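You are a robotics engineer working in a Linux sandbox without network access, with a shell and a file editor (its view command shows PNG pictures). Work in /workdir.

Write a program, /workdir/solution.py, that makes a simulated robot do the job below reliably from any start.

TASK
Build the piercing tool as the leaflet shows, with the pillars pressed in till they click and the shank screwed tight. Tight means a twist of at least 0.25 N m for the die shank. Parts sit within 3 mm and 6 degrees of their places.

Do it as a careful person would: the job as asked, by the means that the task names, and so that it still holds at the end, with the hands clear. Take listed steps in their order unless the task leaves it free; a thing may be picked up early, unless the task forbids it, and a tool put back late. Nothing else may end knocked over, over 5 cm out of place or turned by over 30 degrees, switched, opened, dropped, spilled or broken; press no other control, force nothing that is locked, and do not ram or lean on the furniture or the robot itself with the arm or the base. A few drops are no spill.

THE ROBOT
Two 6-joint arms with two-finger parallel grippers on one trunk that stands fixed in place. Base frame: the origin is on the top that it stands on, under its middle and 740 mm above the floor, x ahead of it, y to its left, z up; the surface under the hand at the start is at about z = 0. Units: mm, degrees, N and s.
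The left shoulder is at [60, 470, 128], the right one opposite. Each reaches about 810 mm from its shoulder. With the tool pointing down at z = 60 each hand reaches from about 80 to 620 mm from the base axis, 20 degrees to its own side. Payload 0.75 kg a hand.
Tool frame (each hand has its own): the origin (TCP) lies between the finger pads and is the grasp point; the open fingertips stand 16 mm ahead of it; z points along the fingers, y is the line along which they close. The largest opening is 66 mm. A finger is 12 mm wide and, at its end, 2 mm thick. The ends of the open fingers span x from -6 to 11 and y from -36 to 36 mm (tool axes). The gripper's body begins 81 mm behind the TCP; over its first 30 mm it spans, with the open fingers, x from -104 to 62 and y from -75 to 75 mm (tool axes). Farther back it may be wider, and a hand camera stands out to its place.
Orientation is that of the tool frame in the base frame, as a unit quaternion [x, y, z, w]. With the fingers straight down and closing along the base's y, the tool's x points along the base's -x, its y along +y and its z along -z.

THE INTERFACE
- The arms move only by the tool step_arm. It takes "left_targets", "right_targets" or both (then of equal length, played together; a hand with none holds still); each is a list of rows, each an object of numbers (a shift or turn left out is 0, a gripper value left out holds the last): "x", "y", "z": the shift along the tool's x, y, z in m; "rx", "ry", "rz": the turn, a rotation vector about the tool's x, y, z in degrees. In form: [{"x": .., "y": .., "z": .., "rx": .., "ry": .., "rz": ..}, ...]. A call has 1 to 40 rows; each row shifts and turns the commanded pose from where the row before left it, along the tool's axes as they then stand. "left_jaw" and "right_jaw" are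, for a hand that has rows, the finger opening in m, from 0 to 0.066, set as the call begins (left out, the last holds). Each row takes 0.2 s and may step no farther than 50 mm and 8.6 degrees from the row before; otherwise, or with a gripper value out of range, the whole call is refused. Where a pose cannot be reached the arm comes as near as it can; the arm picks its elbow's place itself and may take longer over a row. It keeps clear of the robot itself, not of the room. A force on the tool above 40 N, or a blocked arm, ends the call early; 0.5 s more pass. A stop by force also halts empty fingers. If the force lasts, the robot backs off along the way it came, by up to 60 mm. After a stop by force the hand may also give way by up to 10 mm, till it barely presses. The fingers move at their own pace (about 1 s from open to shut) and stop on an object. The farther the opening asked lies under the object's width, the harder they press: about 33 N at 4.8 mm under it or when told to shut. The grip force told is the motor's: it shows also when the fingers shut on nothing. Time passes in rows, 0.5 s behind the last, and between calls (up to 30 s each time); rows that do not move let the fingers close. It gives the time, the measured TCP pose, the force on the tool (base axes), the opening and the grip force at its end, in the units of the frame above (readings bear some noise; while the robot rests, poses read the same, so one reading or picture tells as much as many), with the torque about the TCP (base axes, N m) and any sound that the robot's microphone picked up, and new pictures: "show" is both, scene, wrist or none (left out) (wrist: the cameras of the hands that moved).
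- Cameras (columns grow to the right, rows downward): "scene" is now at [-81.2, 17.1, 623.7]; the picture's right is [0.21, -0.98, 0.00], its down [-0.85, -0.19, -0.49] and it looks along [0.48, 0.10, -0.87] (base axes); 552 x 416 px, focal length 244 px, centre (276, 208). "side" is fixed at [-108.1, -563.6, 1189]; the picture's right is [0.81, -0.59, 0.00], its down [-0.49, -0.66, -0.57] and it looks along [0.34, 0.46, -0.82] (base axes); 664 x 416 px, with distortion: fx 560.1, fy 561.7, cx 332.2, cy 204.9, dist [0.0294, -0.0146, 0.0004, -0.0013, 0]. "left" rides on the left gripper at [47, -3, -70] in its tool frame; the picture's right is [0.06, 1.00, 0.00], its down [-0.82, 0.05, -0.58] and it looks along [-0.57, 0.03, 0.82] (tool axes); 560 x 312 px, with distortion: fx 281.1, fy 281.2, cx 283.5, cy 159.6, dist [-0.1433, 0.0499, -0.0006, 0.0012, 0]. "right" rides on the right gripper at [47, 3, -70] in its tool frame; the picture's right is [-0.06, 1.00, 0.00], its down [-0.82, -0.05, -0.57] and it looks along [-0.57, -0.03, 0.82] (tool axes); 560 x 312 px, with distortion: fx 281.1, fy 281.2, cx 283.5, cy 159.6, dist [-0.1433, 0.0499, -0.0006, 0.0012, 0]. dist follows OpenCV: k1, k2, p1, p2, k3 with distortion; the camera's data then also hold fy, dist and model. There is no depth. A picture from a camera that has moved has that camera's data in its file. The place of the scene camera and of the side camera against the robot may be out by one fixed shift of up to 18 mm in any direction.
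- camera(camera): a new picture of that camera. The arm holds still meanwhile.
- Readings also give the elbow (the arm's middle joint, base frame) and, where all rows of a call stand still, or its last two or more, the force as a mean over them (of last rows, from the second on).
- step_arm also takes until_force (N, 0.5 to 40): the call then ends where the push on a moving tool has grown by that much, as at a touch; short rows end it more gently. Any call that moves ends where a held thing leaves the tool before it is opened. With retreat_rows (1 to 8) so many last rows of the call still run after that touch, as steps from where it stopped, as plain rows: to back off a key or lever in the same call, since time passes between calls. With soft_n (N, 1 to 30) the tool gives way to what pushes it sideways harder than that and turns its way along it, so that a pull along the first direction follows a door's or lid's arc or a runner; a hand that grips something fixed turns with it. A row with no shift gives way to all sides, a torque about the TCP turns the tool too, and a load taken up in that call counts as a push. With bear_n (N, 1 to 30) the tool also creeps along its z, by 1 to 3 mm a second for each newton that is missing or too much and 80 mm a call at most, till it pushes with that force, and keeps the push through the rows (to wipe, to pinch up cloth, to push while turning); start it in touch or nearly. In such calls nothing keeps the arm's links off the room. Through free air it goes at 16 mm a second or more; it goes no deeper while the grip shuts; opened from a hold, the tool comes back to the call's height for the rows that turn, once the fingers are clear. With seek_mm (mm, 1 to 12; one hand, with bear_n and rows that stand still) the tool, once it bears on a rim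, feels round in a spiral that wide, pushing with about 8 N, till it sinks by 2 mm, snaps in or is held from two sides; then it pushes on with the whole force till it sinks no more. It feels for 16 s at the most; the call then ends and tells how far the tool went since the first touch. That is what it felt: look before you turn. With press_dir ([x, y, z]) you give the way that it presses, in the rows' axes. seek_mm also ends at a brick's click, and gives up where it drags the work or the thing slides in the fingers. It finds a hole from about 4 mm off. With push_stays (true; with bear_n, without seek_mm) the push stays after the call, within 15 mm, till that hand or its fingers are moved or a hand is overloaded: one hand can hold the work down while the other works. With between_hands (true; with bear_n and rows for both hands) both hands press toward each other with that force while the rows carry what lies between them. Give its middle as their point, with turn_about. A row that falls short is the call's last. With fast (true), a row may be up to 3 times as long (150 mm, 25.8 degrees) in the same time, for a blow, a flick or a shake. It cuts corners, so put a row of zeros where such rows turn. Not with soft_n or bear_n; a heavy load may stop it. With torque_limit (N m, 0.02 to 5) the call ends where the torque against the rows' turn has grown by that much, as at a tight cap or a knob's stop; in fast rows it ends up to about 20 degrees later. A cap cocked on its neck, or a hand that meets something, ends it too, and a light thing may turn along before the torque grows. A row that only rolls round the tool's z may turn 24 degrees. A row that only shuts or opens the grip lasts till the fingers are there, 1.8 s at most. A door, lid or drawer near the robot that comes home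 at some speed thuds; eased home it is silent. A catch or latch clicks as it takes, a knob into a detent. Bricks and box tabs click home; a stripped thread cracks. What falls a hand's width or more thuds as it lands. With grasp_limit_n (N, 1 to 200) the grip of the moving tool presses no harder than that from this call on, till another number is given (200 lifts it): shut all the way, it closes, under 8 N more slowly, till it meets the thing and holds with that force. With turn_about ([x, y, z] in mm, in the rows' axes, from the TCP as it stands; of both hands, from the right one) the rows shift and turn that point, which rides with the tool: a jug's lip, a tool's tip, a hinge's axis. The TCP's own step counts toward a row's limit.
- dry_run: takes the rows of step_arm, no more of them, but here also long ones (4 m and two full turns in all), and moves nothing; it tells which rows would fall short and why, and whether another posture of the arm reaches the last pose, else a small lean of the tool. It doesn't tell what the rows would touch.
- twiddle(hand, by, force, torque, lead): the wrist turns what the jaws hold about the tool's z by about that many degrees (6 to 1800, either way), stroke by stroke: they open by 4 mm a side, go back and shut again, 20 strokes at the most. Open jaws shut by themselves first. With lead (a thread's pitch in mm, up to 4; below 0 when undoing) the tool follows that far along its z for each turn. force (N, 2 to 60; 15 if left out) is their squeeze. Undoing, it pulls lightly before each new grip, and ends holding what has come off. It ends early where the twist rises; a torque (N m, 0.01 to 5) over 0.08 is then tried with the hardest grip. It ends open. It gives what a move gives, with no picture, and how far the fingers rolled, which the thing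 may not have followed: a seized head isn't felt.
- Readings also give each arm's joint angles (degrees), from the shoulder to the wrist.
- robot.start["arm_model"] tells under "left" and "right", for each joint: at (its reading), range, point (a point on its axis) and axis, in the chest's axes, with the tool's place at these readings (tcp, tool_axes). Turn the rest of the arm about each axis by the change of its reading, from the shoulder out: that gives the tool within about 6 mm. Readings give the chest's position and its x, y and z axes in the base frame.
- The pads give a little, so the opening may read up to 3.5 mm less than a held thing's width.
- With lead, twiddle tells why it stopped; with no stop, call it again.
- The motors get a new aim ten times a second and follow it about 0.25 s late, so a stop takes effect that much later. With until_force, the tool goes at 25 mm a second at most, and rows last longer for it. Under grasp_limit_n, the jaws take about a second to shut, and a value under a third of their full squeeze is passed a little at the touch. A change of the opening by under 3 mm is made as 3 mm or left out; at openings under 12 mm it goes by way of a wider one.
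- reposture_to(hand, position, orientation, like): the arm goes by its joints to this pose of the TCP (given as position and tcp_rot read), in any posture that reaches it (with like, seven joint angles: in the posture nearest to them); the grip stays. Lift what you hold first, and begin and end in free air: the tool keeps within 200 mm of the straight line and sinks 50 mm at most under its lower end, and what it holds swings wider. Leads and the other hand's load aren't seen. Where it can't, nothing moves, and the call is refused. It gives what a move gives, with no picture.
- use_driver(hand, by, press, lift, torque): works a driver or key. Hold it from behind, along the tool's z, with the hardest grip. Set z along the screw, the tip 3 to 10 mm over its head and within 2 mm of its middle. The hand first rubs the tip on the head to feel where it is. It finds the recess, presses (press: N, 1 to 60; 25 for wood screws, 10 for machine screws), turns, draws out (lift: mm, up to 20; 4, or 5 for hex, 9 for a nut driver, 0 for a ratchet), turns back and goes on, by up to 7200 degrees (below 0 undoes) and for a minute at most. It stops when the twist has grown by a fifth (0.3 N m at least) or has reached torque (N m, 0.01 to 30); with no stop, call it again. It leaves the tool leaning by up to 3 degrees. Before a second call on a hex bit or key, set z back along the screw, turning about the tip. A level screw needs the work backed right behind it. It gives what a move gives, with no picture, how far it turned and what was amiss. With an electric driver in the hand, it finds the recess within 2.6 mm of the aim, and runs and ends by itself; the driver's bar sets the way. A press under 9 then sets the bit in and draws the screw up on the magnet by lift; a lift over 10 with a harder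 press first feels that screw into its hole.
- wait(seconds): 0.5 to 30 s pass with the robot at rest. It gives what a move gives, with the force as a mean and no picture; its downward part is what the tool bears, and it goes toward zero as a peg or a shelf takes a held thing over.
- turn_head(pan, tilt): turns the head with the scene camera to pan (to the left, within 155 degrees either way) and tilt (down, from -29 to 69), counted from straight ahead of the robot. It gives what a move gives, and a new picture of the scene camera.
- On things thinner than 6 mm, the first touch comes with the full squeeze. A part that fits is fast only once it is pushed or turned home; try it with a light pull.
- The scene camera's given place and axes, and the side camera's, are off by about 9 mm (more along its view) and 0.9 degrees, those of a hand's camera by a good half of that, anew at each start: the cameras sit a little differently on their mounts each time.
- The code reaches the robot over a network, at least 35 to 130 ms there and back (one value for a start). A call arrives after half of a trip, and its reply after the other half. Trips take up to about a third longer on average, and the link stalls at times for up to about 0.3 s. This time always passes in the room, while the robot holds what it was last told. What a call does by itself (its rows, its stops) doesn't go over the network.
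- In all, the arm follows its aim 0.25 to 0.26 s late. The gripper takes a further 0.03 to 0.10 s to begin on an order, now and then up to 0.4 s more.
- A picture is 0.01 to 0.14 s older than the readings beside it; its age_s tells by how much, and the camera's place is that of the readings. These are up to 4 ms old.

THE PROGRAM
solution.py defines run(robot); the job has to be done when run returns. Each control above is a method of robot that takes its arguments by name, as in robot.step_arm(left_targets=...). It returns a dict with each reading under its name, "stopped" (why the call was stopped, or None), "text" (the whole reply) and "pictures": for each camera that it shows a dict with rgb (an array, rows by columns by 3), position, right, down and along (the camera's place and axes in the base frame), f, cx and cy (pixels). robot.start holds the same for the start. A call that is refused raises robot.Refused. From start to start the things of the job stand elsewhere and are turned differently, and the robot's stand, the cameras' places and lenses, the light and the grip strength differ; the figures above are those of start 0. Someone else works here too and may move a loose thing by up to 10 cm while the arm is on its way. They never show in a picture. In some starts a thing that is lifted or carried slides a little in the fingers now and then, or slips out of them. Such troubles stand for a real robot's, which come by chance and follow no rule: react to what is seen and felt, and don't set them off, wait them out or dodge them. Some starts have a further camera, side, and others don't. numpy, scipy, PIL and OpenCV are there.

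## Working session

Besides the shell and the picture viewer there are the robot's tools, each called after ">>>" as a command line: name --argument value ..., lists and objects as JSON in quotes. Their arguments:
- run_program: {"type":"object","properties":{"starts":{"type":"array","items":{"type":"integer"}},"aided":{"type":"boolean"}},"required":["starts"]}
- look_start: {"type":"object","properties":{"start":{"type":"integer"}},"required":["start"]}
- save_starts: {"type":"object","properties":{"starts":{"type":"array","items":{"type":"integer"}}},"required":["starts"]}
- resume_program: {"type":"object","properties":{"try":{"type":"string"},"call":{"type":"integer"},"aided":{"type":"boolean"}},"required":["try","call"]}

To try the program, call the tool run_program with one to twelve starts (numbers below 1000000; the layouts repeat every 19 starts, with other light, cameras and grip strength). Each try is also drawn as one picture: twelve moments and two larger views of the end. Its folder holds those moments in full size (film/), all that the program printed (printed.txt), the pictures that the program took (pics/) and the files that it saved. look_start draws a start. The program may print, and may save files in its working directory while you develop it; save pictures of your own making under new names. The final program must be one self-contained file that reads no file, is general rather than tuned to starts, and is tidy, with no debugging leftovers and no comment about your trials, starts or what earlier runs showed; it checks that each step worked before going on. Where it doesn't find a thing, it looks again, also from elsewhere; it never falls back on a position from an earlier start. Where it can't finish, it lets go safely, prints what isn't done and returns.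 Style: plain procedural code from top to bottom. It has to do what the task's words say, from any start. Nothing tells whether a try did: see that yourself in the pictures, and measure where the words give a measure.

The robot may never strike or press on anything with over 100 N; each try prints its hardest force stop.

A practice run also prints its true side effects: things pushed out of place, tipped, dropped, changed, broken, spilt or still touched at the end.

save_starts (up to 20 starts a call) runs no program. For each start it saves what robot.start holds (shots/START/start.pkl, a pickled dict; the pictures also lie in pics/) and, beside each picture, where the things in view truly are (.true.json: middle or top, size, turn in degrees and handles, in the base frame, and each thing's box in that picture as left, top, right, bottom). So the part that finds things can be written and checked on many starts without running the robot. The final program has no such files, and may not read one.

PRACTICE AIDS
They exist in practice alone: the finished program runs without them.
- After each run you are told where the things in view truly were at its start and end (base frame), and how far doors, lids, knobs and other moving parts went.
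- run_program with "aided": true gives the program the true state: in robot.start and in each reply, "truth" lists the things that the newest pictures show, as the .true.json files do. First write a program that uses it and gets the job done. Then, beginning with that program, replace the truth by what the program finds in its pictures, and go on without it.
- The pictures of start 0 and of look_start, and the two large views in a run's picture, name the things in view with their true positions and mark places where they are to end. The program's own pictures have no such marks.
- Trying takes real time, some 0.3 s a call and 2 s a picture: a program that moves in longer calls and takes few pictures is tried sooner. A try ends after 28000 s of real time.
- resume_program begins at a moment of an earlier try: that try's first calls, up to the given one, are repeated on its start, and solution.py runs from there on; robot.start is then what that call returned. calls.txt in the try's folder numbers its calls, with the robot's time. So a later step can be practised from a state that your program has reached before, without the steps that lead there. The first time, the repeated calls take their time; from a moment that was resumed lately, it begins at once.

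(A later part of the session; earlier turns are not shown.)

```bash
cd /workdir; cat src/c_move.py src/d_plan.py
```

```text
# ---------------------------------------------------------------- moving an arm

ROW_KEYS = ('x', 'y', 'z', 'rx', 'ry', 'rz')


def compliance(angles):
    """How many degrees each joint gives for each newton on the TCP, by base axis."""
    places = forward(np.vstack([angles, angles + 0.01 * np.eye(6)]))[:, :3, 3]
    levers = np.degrees(places[1:] - places[0]) / 0.01 / 1000
    return np.degrees(levers / STIFFNESS[:, None])


def dead_band(arm, angles):
    """A joint rests while its aim leads it by `middle` plus or minus `half`."""
    middle = (arm.play[:, 0] - weights(angles) * [0, 1.3, 1.3, 0, 2.0, 0]
              + compliance(angles)[:, Z] * 9.81 * arm.load)
    half = (arm.play[:, 1] + [0.26, 0.3, 0.3, 0.12, 0.08, 0.3]
            + abs(weights(angles, arm.load)) * [0, 0.55, 0, 0, 0, 0])
    return middle, np.maximum(half, 0.03)


def learn_dead_band(arm, miss, sides, way):
    """Corrects the dead band of each joint that slid by what it fell short of its goal."""
    drift = np.diag([0.015 + 0.1 * way, 0.004 + 0.01 * way]) ** 2
    for joint, scatter in enumerate([0.06, 0.09, 0.15, 0.18, 0.2, 0.2]):
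        doubt = arm.play_doubt[joint] + drift
        if abs(sides[joint]) == 1:
            slope = np.array([1, sides[joint]])
            gain = doubt @ slope / (slope @ doubt @ slope + scatter ** 2)
            arm.play[joint] += gain * np.clip(miss[joint], -0.8, 0.8)
            doubt = doubt - np.outer(gain, slope @ doubt)
        arm.play_doubt[joint] = doubt


def take_aim(arm):
    """Gives the arm a known aim that holds it where it is."""
    arm.aim, arm.pushing = arm.angles + dead_band(arm, arm.angles)[0], 0
    pose = arm.shoulder @ forward(arm.aim)
    take_in(world.robot.reposture_to(
        hand=arm.name, position=pose[:3, 3].tolist(), like=list(world.reply[arm.name + '_joint angles']),
        orientation=Rotation.from_matrix(pose[:3, :3]).as_quat().tolist()))


def send(arm, aims, jaw=None, **options):
    """Plays joint aims as rows. Returns False if the robot stopped short."""
    rows, last = [], arm.aim
    for aim in aims:
        step = between(forward(last), forward(aim))
        count = int(max(length(step[:3]) / 42, length(step[3:]) / 7.8)) + 1
        poses = forward(np.linspace(last, aim, count + 1))
        rows += [dict(zip(ROW_KEYS, (between(a, b) / [1000, 1000, 1000, 1, 1, 1]).tolist()))
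                 for a, b in zip(poses, poses[1:])]
        last = aim
    if jaw is not None:
        options[arm.name + '_jaw'] = float(np.clip(jaw, 0, 66)) / 1000
    for first in range(0, len(rows), 40):
        take_in(world.robot.step_arm(**{arm.name + '_targets': rows[first:first + 40]}, **options))
        if world.reply['stopped'] or any('out of reach' in key for key in world.reply):
            take_aim(arm)
            return False
    arm.aim = last
    return True


def drive(arm, path, jaw=None, rest=1, push=None, shake=0.0):
    """Leads the joints through a path of readings, ahead of their friction.

    `push` is a downward force to build up; with it the hand is taken to be in touch.
    `shake` swings the wrist's aim round by so many degrees, which frees a part that binds.
    """
    middle, half = dead_band(arm, arm.angles)
    sides = np.clip((arm.aim - arm.angles - middle - arm.pushing) / half, -1, 1)
    start, last, aims = arm.angles, arm.angles, []
    for row, angles in enumerate(path, 1):
        middle, half = dead_band(arm, angles)
        arm.pushing = -compliance(angles)[:, Z] * (push or 0) * min(1, 3 * row / len(path))
        sides = np.clip(sides + (angles - last) / [0.03, 0.06, 0.05, 0.1, 0.1, 0.15], -1, 1)
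        leads = np.clip(sides + 2 * arm.pushing / half, -1, 1)
        swing = shake * min(1, row / 2, (len(path) - row) / 3) * np.exp(1.3j * row)
        aims.append(angles + middle + half * leads + arm.pushing + [0, 0, 0, 1.2 * swing.real, swing.imag, 0])
        last = angles
    done = send(arm, aims + aims[-1:] * rest, jaw)
    if done and push is None:
        learn_dead_band(arm, last - arm.angles, sides, min(1, length(last - start) / 20))
    return done


def relax(arm, jaw=None, rows=2):
    """Takes all strain off the joints, so that the hand stays where it is."""
    arm.pushing = 0
    send(arm, [arm.angles + dead_band(arm, arm.angles)[0]] * rows, jaw)


def eased(count):
    """Shares of a way that begin and end slowly."""
    share = np.arange(1, count + 1) / count
    return share * share * (3 - 2 * share)


def glide(arm, goal, pace=12.0, rows=2, **options):
    """Moves the hand, or the foot of what it holds, along a line by about `pace` mm a row."""
    centre = np.eye(4) if arm.held is None else arm.held.pose
    start = hand_pose(arm) @ centre
    way = between(start, goal @ centre)
    count = int(max(length(way[:3]) / pace, length(way[3:]) / 4.5)) + rows
    path = angles_for(arm, np.array([start @ twist(way * share) for share in eased(count)]) @ inverse(centre))
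    if not within_reach(path[-1], -4):
        raise Trouble(f'the {arm.name} hand cannot reach')
    return drive(arm, path, **options)


def lenient(arm, goal, point):
    """The goal for `point` on the hand, without turns too small for the wrist to make."""
    turn = between(goal, hand_pose(arm))[3:]
    return goal @ shift(*point) @ twist(np.r_[0, 0, 0, np.clip(turn, -0.3, 0.3)]) @ shift(*-point)


def settle(arm, goal, point, within, tries=4):
    """Corrects the hand till `point` on it is level with its goal or right above it."""
    for _ in range(tries):
        miss = (carry(goal, [point]) - carry(hand_pose(arm), [point]))[0]
        if length(miss * [1, 1, within / 2]) < within and length(between(goal, hand_pose(arm))[3:]) < 1:
            return
        glide(arm, lenient(arm, goal, point), pace=3)


def raised(arm, pose, height):
    """Joint angles with the hand at least that high, drawn in if it has to be."""
    pose = shift(z=max(0, height - pose[Z, 3])) @ pose
    wrist = pose[:3, 3] - HAND * pose[:3, Z] - arm.shoulder[:3, 3]
    reach = np.sqrt(max(588 ** 2 - wrist[Z] ** 2, 1))
    if height and length(wrist[:2]) > reach:
        pose = shift(*wrist[:2] * (reach / length(wrist[:2]) - 1)) @ pose
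    return angles_for(arm, pose)


def true_poses(arm, angles):
    return hand_pose(arm, np.asarray(angles))


def route(arm, goal, opening):
    """The lowest way through joint space that keeps clear of everything."""
    start, end = hand_pose(arm), angles_for(arm, goal)
    things = obstacles()
    points, pads = hand_points(arm, opening)
    ends = np.array([start, goal])
    tight = np.minimum(clearance(ends, points, pads, things), 3) - 1.5
    best = None
    for height in (0, 70, 100, 130, 160, 190, 220, 260, 300):
        corners = [arm.angles] + [raised(arm, pose, height) for pose in ends if pose[Z, 3] < height - 5] + [end]
        if not within_reach(np.array(corners[1:]), -4).all():
            continue
        path = np.vstack([np.linspace(a, b, 3 + int(abs(b - a).max() / 1.5))
                          for a, b in zip(corners, corners[1:])])
        poses = true_poses(arm, path)
        gone = np.r_[0, np.cumsum(length(np.diff(carry(poses, [(0, 0, 0), (60, 0, 0)]), axis=0)).max(1))]
        wanted = np.minimum(np.minimum(tight[0] + 0.3 * gone, tight[1] + 0.3 * (gone[-1] - gone)), 20)
        spare = (clearance(poses, points, pads, things) - wanted).min()
        if best is None or spare > best[0]:
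            best = spare, corners
        if spare >= 0:
            break
    if best is None or best[0] < -12:
        raise Trouble(f'the {arm.name} hand has no free way')
    return best[1]


def travel(arm, goal, jaw=None):
    """Takes the hand to a pose through free air."""
    corners = route(arm, goal, max(arm.opening, jaw or 0))
    path = []
    for a, b in zip(corners, corners[1:]):
        way = between(*true_poses(arm, [a, b]))
        count = int(max(length(way[:3]) / 24, abs(b - a)[:5].max() / 4, abs(b - a)[5] / 5, length(way[3:]) / 5))
        path += [a + share * (b - a) for share in eased(count + 3)]
    if not drive(arm, path, jaw, rest=3):
        raise Trouble(f'the {arm.name} arm was stopped on its way')


def over(arm, x, y, z, tilt=0.0, turn=0.0):
    """A hand pose that faces away from the shoulder, the fingers tilted outward."""
    facing = np.degrees(np.arctan2(y - arm.shoulder[Y, 3], x - arm.shoulder[X, 3]))
    return shift(x, y, z) @ about(Z, facing + turn) @ about(Y, 180 - tilt)


def park(arm):
    goal = over(arm, 320, 430 * arm.side, 260)
    if length(goal[:3, 3] - hand_pose(arm)[:3, 3]) > 30:
        travel(arm, goal)


# ---------------------------------------------------------------- keeping clear

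def grid(xs, ys, zs):
    return np.stack(np.meshgrid(xs, ys, zs), -1).reshape(-1, 3).astype(float)


def finger_points():
    """Points on one finger, from its inner face."""
    points = []
    for z in (15.5, 12, 8, 4, 0, -6, -13, -21, -30, -40, -52, -66):
        back = 15.5 - z
        xs = np.linspace(-1.4 - 0.36 * back, 8.4 + 0.2 * back, 3 + int(back > 6) + int(back > 30))
        points.append(grid(xs, np.linspace(0, 2.3 + 0.44 * back, 2 + int(back > 30)), [z]))
    return np.vstack(points)


FINGER = finger_points()
BODY = np.vstack([grid(np.linspace(-35, 35, 6), np.linspace(-75, 75, 11), [-81]),
                  grid(np.linspace(-104, -48, 5), np.linspace(-32, 32, 5), [-81]),
                  grid([44, 62], [-14, 0, 14], [-81, -62]),
                  grid([-110, 62], [-32, 32], [-115, -150]),
                  grid([-35, 35], [-75, 75], [-115]),
                  grid([-45, 45], [-45, 45], [-170, -220])])


def surface_of(shape):
    points = []
    for solid in shape.solids:
        for z in np.linspace(solid.low, solid.high, 2 + int((solid.high - solid.low) / 20)):
            if solid.round:
                points.append(ring(0, 0, solid.radius, z, 10)[:, :3])
            else:
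                points.append(grid(*(np.linspace(-h, h, 2 + int(h / 6)) for h in solid.half), [z]))
    return np.vstack(points)


def hand_points(arm, opening):
    """Points on the hand and on what it holds, and the extra room that each needs."""
    points = [BODY] + [on_finger(FINGER, side, opening) for side in BOTH]
    if arm is not None and arm.held is not None:
        points.append(carry(arm.held.pose, surface_of(arm.held.kind)))
    points = np.vstack(points)
    return points, np.where(np.arange(len(points)) < len(BODY), 5.0, 0.0)


def obstacles(without=None):
    return world.clutter + [(part.kind, pose_of(part)) for part in placed_parts()
                            if part.on not in world.arms and part is not without]


def clearance(poses, points, pads, things):
    """For each pose, the least distance of its points to the things and the table."""
    at = carry(poses, points)
    room = at[..., Z].copy()
    for shape, pose in things:
        middle = carry(pose, [(0, 0, shape.height / 2)])[0]
        near = length(poses[..., :3, 3] - middle) < np.hypot(shape.radius, shape.height / 2) + 230
        if not near.any():
            continue
        local = carry(inverse(pose), at[near])
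        for solid in shape.solids:
            if solid.round:
                aside = np.hypot(local[..., X], local[..., Y]) - solid.radius
            else:
                x, y = abs(local[..., X]) - solid.half[X], abs(local[..., Y]) - solid.half[Y]
                aside = np.hypot(np.maximum(x, 0), np.maximum(y, 0)) + np.minimum(np.maximum(x, y), 0)
            above = np.maximum(solid.low - local[..., Z], local[..., Z] - solid.high)
            gap = np.hypot(np.maximum(aside, 0), np.maximum(above, 0)) + np.minimum(np.maximum(aside, above), 0)
            room[near] = np.minimum(room[near], gap)
    return (room - pads).min(-1)


# ---------------------------------------------------------------- choosing a grip

TILTS = (0, 8, 16, 24, 32)
DETOUR = 3.0


def grip_pose(tips, tilt, yaw):
    """The hand's pose on an upright part, its lowest corner `tips` above the foot."""
    angle = np.radians(tilt)
    height = tips + 4.5 * np.cos(angle) + 4.9 * abs(np.sin(angle))
    return about(Z, yaw) @ shift(z=height) @ about(Y, 180 - tilt) @ shift(*-GRIP_POINT)


def yaws_of(shape):
    return np.arange(0, 360, 15.0) if shape.round else np.array([0.0, 180.0])


def strain(arm, poses, opening, rise, back, things):
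    """How awkward each hand pose is, with room to rise and to back off; inf if it cannot be."""
    cost = np.full(len(poses), np.inf)
    stages = np.array([shift(z=rise * share) @ poses for share in (0, 0.3, 0.65, 1)]
                      + [poses @ shift(z=-back * share) for share in (0.3, 1)])
    angles = angles_for(arm, stages)
    able = within_reach(angles, 3).all(0)
    if able.any():
        points, pads = hand_points(None, opening)
        room = clearance(stages[:, able], points, pads, things).min(0)
        angles = angles[:, able]
        cost[able] = (np.where(room > 0.8, 3 / np.maximum(room, 0.8), np.inf)
                      + np.square(np.maximum(0, 32 - angles[..., 2].min(0)) / 12)
                      + np.square(np.maximum(0, angles[..., 2].max(0) - 125) / 12)
                      + np.square(angles[0, :, 5] / 130) + np.square(angles[0, :, 3] / 50))
    return cost


def strains(part, pose, tips, opening, rise, back):
    """For each arm and tilt, the strain of each yaw of a grip on the part at a pose."""
    things, yaws = obstacles(part), yaws_of(part.kind)
    return {(arm, tilt): strain(arm, pose @ grip_pose(tips, tilt, yaws), opening, rise, back, things)
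            for arm in world.arms for tilt in TILTS}


def ways_to_take(part, pose, rise):
    """For each arm and tilt, the least strain of taking the part, and the yaw for it."""
    shape = part.kind
    table = strains(part, pose, shape.tips, min(66, shape.width + 14), rise, shape.height - shape.tips + 12)
    return {way: (costs.min(), yaws_of(shape)[costs.argmin()], 0) for way, costs in table.items()}


def ways_to_fit(part, pose, rise):
    """Likewise for fitting it, with room to twist it to and fro if that can be had."""
    shape, ways = part.kind, {}
    for way, costs in strains(part, pose, shape.tips, shape.width + 6, rise, 25).items():
        options = []
        for swing in range(0, shape.swing + 1, 15):
            spans = np.mean([np.roll(costs, -step) for step in range(1 + swing // 15)], 0)
            options.append((spans.min() + (shape.swing - swing) / 5, yaws_of(shape)[spans.argmin()], swing))
        ways[way] = min(options)
    return ways


def best_move(part, taking, giving, toll):
    """The best way to take a part and put it elsewhere; `toll` weighs the hand's tilt."""
    costs = {way: taking[way][0] + giving[way][0] + toll * (way[1] / 16) ** 2 for way in taking}
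    arm, tilt = way = min(costs, key=costs.get)
    (_, yaw, _), (_, new_yaw, swing) = taking[way], giving[way]
    return Record(part=part, arm=arm, grip=grip_pose(part.kind.tips, tilt, yaw), turn=new_yaw - yaw,
                  swing=swing, cost=costs[way], tilt=tilt)


def free_places(part):
    """Places on the table with room for a part, those that both arms reach best first."""
    places = shift(*grid(np.arange(70, 430, 20), np.arange(-240, 241, 20), [0]).T)
    if not part.kind.round:
        places = np.vstack([places @ about(Z, yaw) for yaw in (0, 45, 90, 135)])
    points = surface_of(part.kind)
    room = clearance(shift(z=30) @ places, points, 0, [(shape, shift(z=30) @ pose) for shape, pose in obstacles(part)])
    far = np.max([length(places[:, :2, 3] - arm.shoulder[:2, 3]) for arm in world.arms], 0)
    order = np.argsort(far - 3 * room)
    chosen = []
    for place in places[order][room[order] > 14]:
        if len(chosen) < 8 and all(length(place[:2, 3] - other[:2, 3]) > 35 for other in chosen):
            chosen.append(place)
    return chosen


def plan_move(part, spot, rise):
    """The move that takes a part to its spot, or first to where the other hand gets it better."""
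    taking = ways_to_take(part, pose_of(part), rise_of(part))
    giving = ways_to_fit(part, pose_of(spot), rise)
    best = best_move(part, taking, giving, 1)
    best.spot, best.total = spot, best.cost
    ideal = min(way[0] + (tilt / 16) ** 2 for (_, tilt), way in giving.items())
    if best.cost > ideal + DETOUR + 1:
        for place in free_places(part):
            there = ways_to_take(part, place, 15)
            move = best_move(part, taking, there, 0.3)
            move.spot = Record(on=None, pose=place)
            move.total = DETOUR + 0.3 * move.cost + best_move(part, there, giving, 1).cost
            if move.total < best.total:
                best = move
    return best


def rise_of(part):
    """How far a part has to be lifted to be free."""
    return 26 if part.name in ('dowel', 'pillar') else 15


def view_pose(arm, point, turn):
    """A free pose from which the hand's camera sees a point at a slant, or None."""
    points, pads = hand_points(arm, 66)
    things = obstacles()
    for ahead in (45, 70, 100, 130):
        for tilt in (8, 20, 32):
            pose = over(arm, *point, tilt, turn) @ shift(x=0.84 * ahead + 12, z=-ahead)
            if (within_reach(angles_for(arm, pose), 6)
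                    and clearance(pose[None], points, pads, things)[0] > 15):
                return pose
    return None
```

```bash
cd /workdir; cat src/d_find.py src/e_hands.py
```

```text
# ---------------------------------------------------------------- finding the parts

CELL, LEVEL, LEVELS = 3.0, 15.0, 16
TABLE = np.stack(np.meshgrid(np.arange(0, 690, CELL), np.arange(-660, 661, CELL), [0]), -1)[:, :, 0]


def hues(view):
    light = np.log(view.image)
    return light[..., [0, 2]] - light[..., [1]]


def table_hue(shots):
    """The commonest hue in these pictures."""
    found = np.vstack([hues(shot.view)[shot.view.free > 0][::20] for shot in shots])
    hue = np.median(found, 0)
    for spread in (0.15, 0.08, 0.04):
        hue = found[length(found - hue) < spread].mean(0)
    return hue


def recall(shot):
    """Puts the arm's model back to the moment of a picture. Returns the camera's pose."""
    shot.arm.angles = shot.angles
    forget_local_error(shot.arm)
    return hand_pose(shot.arm) @ shot.arm.camera


def outlines(view, camera, margin):
    """The pixels that the known parts cover, with a margin in pixels."""
    mask = np.zeros_like(view.free)
    for part in placed_parts():
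        points = carry(inverse(camera) @ pose_of(part), surface_of(part.kind))
        if points[:, Z].min() > 20:
            cv2.fillConvexPoly(mask, cv2.convexHull(project(view, points).round().astype(np.int32)), 1)
    return cv2.dilate(mask, np.ones((2 * margin + 1,) * 2, np.uint8))


def from_above(view, camera, image, z):
    """A one-channel image laid out on the table's cells as if all of it lay at that height."""
    points = carry(inverse(camera) @ shift(z=z), TABLE)
    pixels = project(view, points)
    return sample(image, pixels) * (in_sight(view, pixels) & (length(points[..., :2]) < 1.5 * points[..., Z]))


def stencil(half, yaw):
    """Weighs a turned rectangle, or a disc, against the band around it."""
    reach = np.arange(-int(length(half) / CELL) - 6, int(length(half) / CELL) + 7) * CELL
    points = np.stack(np.meshgrid(reach, reach), -1) @ about(Z, yaw)[:2, :2]
    outside = length(points) - half[0] if len(half) == 1 else (abs(points) - half).max(-1)
    inner, band = outside <= 0, (outside > 6) & (outside < 15)
    return (inner / inner.sum() - band / band.sum()).astype(np.float32)


def sightings(shot, shape):
    """Places where a patch of the part's hue has about its outline: (strength, shot, pose)."""
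    camera, view, solid = recall(shot), shot.view, shape.solids[0]
    like = np.clip(1.3 - 1.3 * length(hues(view) - shot.arm.table_hue - shape.hue) / length(shape.hue), 0, 1)
    like = like.astype(np.float32) * (1 - outlines(view, camera, 2))
    patch = from_above(view, camera, like, 0.6 * shape.height if shape.round else solid.high)
    half, yaws = (np.array([0.8 * shape.radius]), [0]) if shape.round else (solid.half, range(0, 180, 9))
    scores = np.array([cv2.filter2D(patch, -1, stencil(half, yaw)) for yaw in yaws])
    best = scores.max(0)
    peaks = np.argwhere((best > 0.2) & (best == cv2.dilate(best, np.ones((11, 11), np.uint8))))
    return [(best[i, j], shot, shift(*TABLE[i, j]) @ about(Z, yaws[scores[:, i, j].argmax()])) for i, j in peaks]


def beliefs():
    return (world.doubt.copy(), [(arm.errors.copy(), arm.last_look) for arm in world.arms],
            [part.pose for part in world.parts])


def believe(doubt, errors, poses):
    world.doubt = doubt.copy()
    for arm, (values, last_look) in zip(world.arms, errors):
        arm.errors, arm.last_look = values.copy(), last_look
    for part, pose in zip(world.parts, poses):
        part.pose = pose


def try_place(part, first, pose, shots):
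    """Supposes that the part is where one picture shows a patch. Returns how well all bear it out."""
    eye = (inverse(pose) @ recall(first))[:3, 3]
    lay(part, pose, 4)
    loosen(part, [100, 100, 0, 0, 0, 0])
    slope = slope_of(part) - adjoint(inverse(pose) @ hand_pose(first.arm)) @ slope_of(first.arm)
    slope = np.linalg.svd(eye[None])[2][1:] @ slope[:3]
    learn(slope, slope @ world.doubt @ slope.T, np.zeros(2), 4 ** 2 * np.eye(2))
    fits = []
    for shot in [first] + [shot for shot in shots if shot is not first]:
        recall(shot)
        match(shot.arm, shot.view, [part])
        if shot is first and not (is_good(part.fit) and part.fit.share > 0.5):
            return 0.0
        if part.fit is not None:
            fits.append((part.fit.share, part.fit.count))
    shares, counts = np.array(fits).T
    return shares @ counts / (counts.sum() + 15)


def find(part, shots):
    """Gives the part the place that the pictures bear out best, if any is good enough."""
    seen = sorted((s for shot in shots for s in sightings(shot, part.kind)), key=lambda s: -s[0])
    before, best, tried = beliefs(), (0.55, beliefs()), []
    for _, shot, pose in seen:
        if len(tried) < 30 and best[0] < 0.65 and sum(length(pose[:2, 3] - other) < 15 for other in tried) < 2:
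            tried.append(pose[:2, 3])
            for turn in (0, 180) if part is world.rack else (0,):
                score = try_place(part, shot, pose @ about(Z, turn), shots)
                note(part, _, score)
                if score > best[0]:
                    best = score, beliefs()
                believe(*before)
    believe(*best[1])


def map_clutter(shots):
    """Maps how far each point over the table is from whatever else stands on it.

    Space is empty where a camera sees the bare table or a known part through it.
    """
    for shot in shots:
        camera, view = recall(shot), shot.view
        bare = (length(hues(view) - shot.arm.table_hue) < 0.085).astype(np.uint8)
        bare = (cv2.morphologyEx(bare, cv2.MORPH_OPEN, np.ones((7, 7), np.uint8)) | outlines(view, camera, 6))
        world.seen |= from_above(view, camera, view.free, 0) > 0
        for level, empty in enumerate(world.empty):
            empty |= from_above(view, camera, bare, level * LEVEL) > 0
    ground = ndimage.binary_opening(world.seen & ~world.empty[0], iterations=2)
    solid = np.logical_and.accumulate(ground & ~world.empty)
    solid[1:] |= solid[:-1].copy()
    solid[0, 0, 0] = True
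    world.room = ndimage.distance_transform_edt(~solid, sampling=(LEVEL, CELL, CELL)).astype(np.float32)


# ---------------------------------------------------------------- taking and leaving a part

def lose(part):
    for arm in world.arms:
        if arm.held is part:
            arm.held, arm.load = None, 0.0
    part.last_seen, part.pose, part.on, part.place = pose_of(part)[:3, 3], None, None, None
    raise Trouble(f'the {part.name} is not where it was')


def look_at(arm, part):
    look(arm)
    if not is_good(part.fit):
        lose(part)


def check_grip(arm):
    if not -4.5 < arm.opening - arm.held.kind.width < 2.5:
        lose(arm.held)


def look_in_hand(arm):
    look(arm)
    check_grip(arm)


def close_on(arm, part, goal):
    """Shuts the fingers on a part once the hand is at the goal."""
    glide(arm, lenient(arm, goal, GRIP_POINT), 2)
    settle(arm, goal, GRIP_POINT, 1.0)
    relax(arm, 0, 4)
    hand_over(part, arm)
    arm.held = part
    loosen(part, [0.7, 0.7, 0.3, 1, 1, 0.1 if part.kind.round else 1])
    check_grip(arm)


def pick(arm, part, grip):
    shape = part.kind
    for gap in (45, 14):
        goal = pose_of(part) @ grip @ shift(z=shape.tips - shape.height - gap)
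        if within_reach(angles_for(arm, goal), 2) or gap == 14:
            travel(arm, goal, min(66, shape.width + (40 if gap > 14 else 14)))
            look_at(arm, part)
    glide(arm, pose_of(part) @ grip @ shift(z=-6), 6)
    look_at(arm, part)
    close_on(arm, part, pose_of(part) @ grip)


def lift(arm, rise):
    arm.load = arm.held.kind.mass
    glide(arm, shift(z=rise) @ hand_pose(arm), 5, push=-1)
    may_have_slipped(arm.held, 1, 0.3)
    look_in_hand(arm)


def foot_of(part, spot):
    return (inverse(pose_of(spot)) @ pose_of(part))[:3, 3]


def holding_at(part, spot, x=0.0, y=0.0, z=0.0):
    """The hand's pose with the held part upright and its foot at this point from the spot."""
    return pose_of(spot) @ shift(x, y, z) @ inverse(part.pose)


def move_foot(arm, spot, x, y, z, pace=2, **options):
    part = arm.held
    glide(arm, lenient(arm, holding_at(part, spot, x, y, z), part.pose[:3, 3]), pace, **options)
    check_grip(arm)


def let_go(arm, carrier):
    part = arm.held
    hand_over(part, carrier)
    arm.held, arm.load = None, 0.0
    relax(arm, min(66, part.kind.width + 9), 4)


def back_off(arm, part):
    glide(arm, hand_pose(arm) @ shift(z=min(-25, part.kind.tips - part.kind.height - 12)), 8)


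def set_down(arm, spot):
    """Stands the held part on the table."""
    part = arm.held
    travel(arm, holding_at(part, spot, z=14))
    look_in_hand(arm)
    move_foot(arm, spot, 0, 0, 4)
    for push in (0, 0.5, 1, 1.5, 2):
        foot = foot_of(part, spot)
        if foot[Z] > 0.5:
            move_foot(arm, spot, *foot[:2], -0.5, push=push)
    let_go(arm, None)
    lay(part, pose_of(part), 1.5)
    back_off(arm, part)
    look_at(arm, part)


# ---------------------------------------------------------------- fitting a part

# Ever greater efforts on a part that binds: the push, and whether to twist or rock it too.
EFFORTS = [(1, False), (2.5, False), (2.5, True), (4, False), (4, True), (6, True), (8, True)]
HOPS = [(0, 0)] * 4 + [(np.cos(angle), np.sin(angle)) for angle in np.arange(5) * 4 * np.pi / 5]


def swing(spot):
    """Turns a spot to the other of its two headings."""
    spot.pose, spot.swing = spot.pose @ about(Z, spot.swing), -spot.swing


def work(arm, spot, way, push):
    """Moves the held part along its guide. Returns how far it went down."""
    part = arm.held
    foot = foot_of(part, spot)
    rock = abs(push) > 1 and not part.kind.round
    move_foot(arm, spot, *foot[:2] - np.clip(foot[:2], -1.2, 1.2), foot[Z] - way, 3,
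              rows=10 if rock else 2, push=push, shake=0.8 * rock)
    return foot[Z] - foot_of(part, spot)[Z]


def sink(arm, spot, depth, efforts, stride):
    """Works the held part down to a height with so many of the efforts. Returns the height reached."""
    effort = 0
    for _ in range(40):
        left = foot_of(arm.held, spot)[Z] - depth
        if left < 0.7 or effort >= (min(efforts, 3) if left < 2 else efforts):
            break
        push, turning = EFFORTS[effort]
        if turning:
            swing(spot)
        way = min(1.5 if effort else stride, left)
        gained = work(arm, spot, way, push)
        if gained > 0.6 * way + push / 3 - 0.4:
            effort = 0
        elif effort or gained < 0.5:
            effort += 1
        if turning:
            may_have_slipped(arm.held, 1.5, 0.5)
            look_in_hand(arm)
    return foot_of(arm.held, spot)[Z]


def draw_up(arm, spot, height):
    for pull in (1, 2, 4, 7):
        left = height - foot_of(arm.held, spot)[Z]
        if left > 0:
            work(arm, spot, -min(left + 1, 8), -pull)


def thread(arm, spot, mouth, depth):
    """Sets the held part that deep into a guide; where it lands on the rim, it hops and tries again."""
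    part = arm.held
    for hop in HOPS:
        move_foot(arm, spot, *hop, mouth + 8, 4)
        look_in_hand(arm)
        move_foot(arm, spot, *hop, mouth + 4)
        settle(arm, holding_at(part, spot, *hop, mouth + 4), part.pose[:3, 3], 0.7, 2)
        move_foot(arm, spot, *hop, mouth - 1, push=0)
        if sink(arm, spot, mouth - depth - 2, 1 if part.kind.round else 2, 2.5) < mouth - 0.9:
            sink(arm, spot, mouth - depth - 2, 5, 2.5)
        may_have_slipped(part, 1.5, 0.3)
        look_in_hand(arm)
        if foot_of(part, spot)[Z] < mouth - depth and lean(pose_of(part)) < 7:
            return
        draw_up(arm, spot, mouth + 2)
        swing(spot)
    raise Trouble(f'the {part.name} does not go on')


def lower(arm, spot, seat):
    """Lowers a threaded part to its seat; where it catches, it comes up a little and tries again."""
    part = arm.held
    for hop in HOPS:
        stride = 10 if foot_of(part, spot)[Z] > seat + 20 else 4
        height = sink(arm, spot, seat, 7, stride)
        if height < seat + 2:
            return
        draw_up(arm, spot, height + 2.5)
        may_have_slipped(part, 1.5, 0.5)
        look_in_hand(arm)
        move_foot(arm, spot, *hop, height + 2)
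    raise Trouble(f'the {part.name} does not go home')


def inspect(arm, part):
    """Looks at a part from two sides. Returns whether it was seen."""
    seen = 0
    for turn in (45, -45, 0, 90, -90):
        goal = view_pose(arm, carry(pose_of(part), [(0, 0, 0.7 * part.kind.height)])[0], turn)
        if goal is not None and seen < 2:
            travel(arm, goal, 66)
            look(arm)
            seen += is_good(part.fit)
    return seen > 0


def press(part):
    """Presses on top of a part with shut fingers, ever harder, till it clicks."""
    top = part.kind.height
    table = strains(part, pose_of(part), top, 0, 20, 0)
    arm, tilt = min(table, key=lambda way: table[way].min() + (way[1] / 16) ** 2)
    yaw = yaws_of(part.kind)[table[arm, tilt].argmin()]
    grip = about(Z, yaw) @ shift(x=3 * (tilt > 0)) @ grip_pose(top, tilt, 0)
    make_room(arm)
    travel(arm, shift(z=18) @ pose_of(part) @ grip, 30)
    look(arm)
    glide(arm, shift(z=5) @ pose_of(part) @ grip, 4, jaw=0)
    settle(arm, shift(z=5) @ pose_of(part) @ grip, GRIP_POINT, 1.0)
    world.sounds.clear()
    for push in (1, 5, 10, 14, 18, 22, 26, 30, 34):
        goal = lenient(arm, shift(z=-0.5) @ pose_of(part) @ grip, GRIP_POINT)
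        if not glide(arm, goal, 2, rows=4, push=push) or world.sounds:
            break
    relax(arm)
    glide(arm, shift(z=15) @ hand_pose(arm), 5)
    return 'snap' in world.sounds


def make_room(arm):
    for other in world.arms:
        if other is not arm:
            park(other)


# ---------------------------------------------------------------- screwing

def plan_strokes(part, axis):
    """The arm, the tilt and the run of yaws, clockwise, with which a hand can turn the part best."""
    best = (-np.inf,)
    table = strains(part, axis, part.kind.tips, part.kind.width + 10, 16, 0)
    for (arm, tilt), costs in table.items():
        spins = angles_for(arm, axis @ grip_pose(part.kind.tips, tilt, yaws_of(part.kind)))[:, 5]
        for first in range(24):
            count = 0
            while (count < 17 and costs[(first - count) % 24] < 4
                   and (count == 0 or abs(spins[(first - count) % 24] - spins[(first - count + 1) % 24]) < 60)):
                count += 1
            score = count - tilt / 2 - np.mean([costs[(first - n) % 24] for n in range(max(count, 1))])
            if count > 3 and score > best[0]:
                best = score, arm, tilt, 15.0 * first, 15.0 * (first - count + 1)
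    if len(best) == 1:
        raise Trouble(f'no hand can turn the {part.name}')
    return best[1:]


def orbit(arm, axis, height, tilt, start, end, **options):
    """Swings the hand round a vertical axis from one yaw to another."""
    count = int(abs(end - start) / 7) + 1
    yaws = np.linspace(start, end, count + 1)[1:]
    return drive(arm, angles_for(arm, axis @ grip_pose(height, tilt, yaws)), **options)


def screw(part, plate):
    """Screws the shank down stroke by stroke till the twist has risen."""
    shape = part.kind
    arm, tilt, start, end = plan_strokes(part, pose_of(plate) @ shift(z=20))
    make_room(arm)
    pick(arm, part, inverse(pose_of(part)) @ pose_of(plate) @ shift(z=foot_of(part, plate)[Z])
         @ grip_pose(shape.tips, tilt, start))
    for _ in range(int(5400 / (start - end))):
        height = foot_of(part, plate)[Z]
        orbit(arm, pose_of(plate), height + shape.tips - 1.5 * (start - end) / 720, tilt, start, end, push=2)
        torque, height = arm.torque[Z], foot_of(part, plate)[Z]
        let_go(arm, plate)
        put(part, plate, shift(z=height), [0.4, 0.4, 1, 1, 1, 0.1])
        look(arm)
        log('stroke', tilt, start - end, 'Mz', torque, 'h %.1f %.1f' % (height, foot_of(part, plate)[Z]), truth_of('shank'), truth_of('plate'))
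        if torque > 0.3:
            return
        height = foot_of(part, plate)[Z]
        orbit(arm, pose_of(plate), height + shape.tips + 1, tilt, end, start)
        close_on(arm, part, pose_of(plate) @ grip_pose(height + shape.tips, tilt, start))
    let_go(arm, plate)
    raise Trouble('the shank does not get tight')
```

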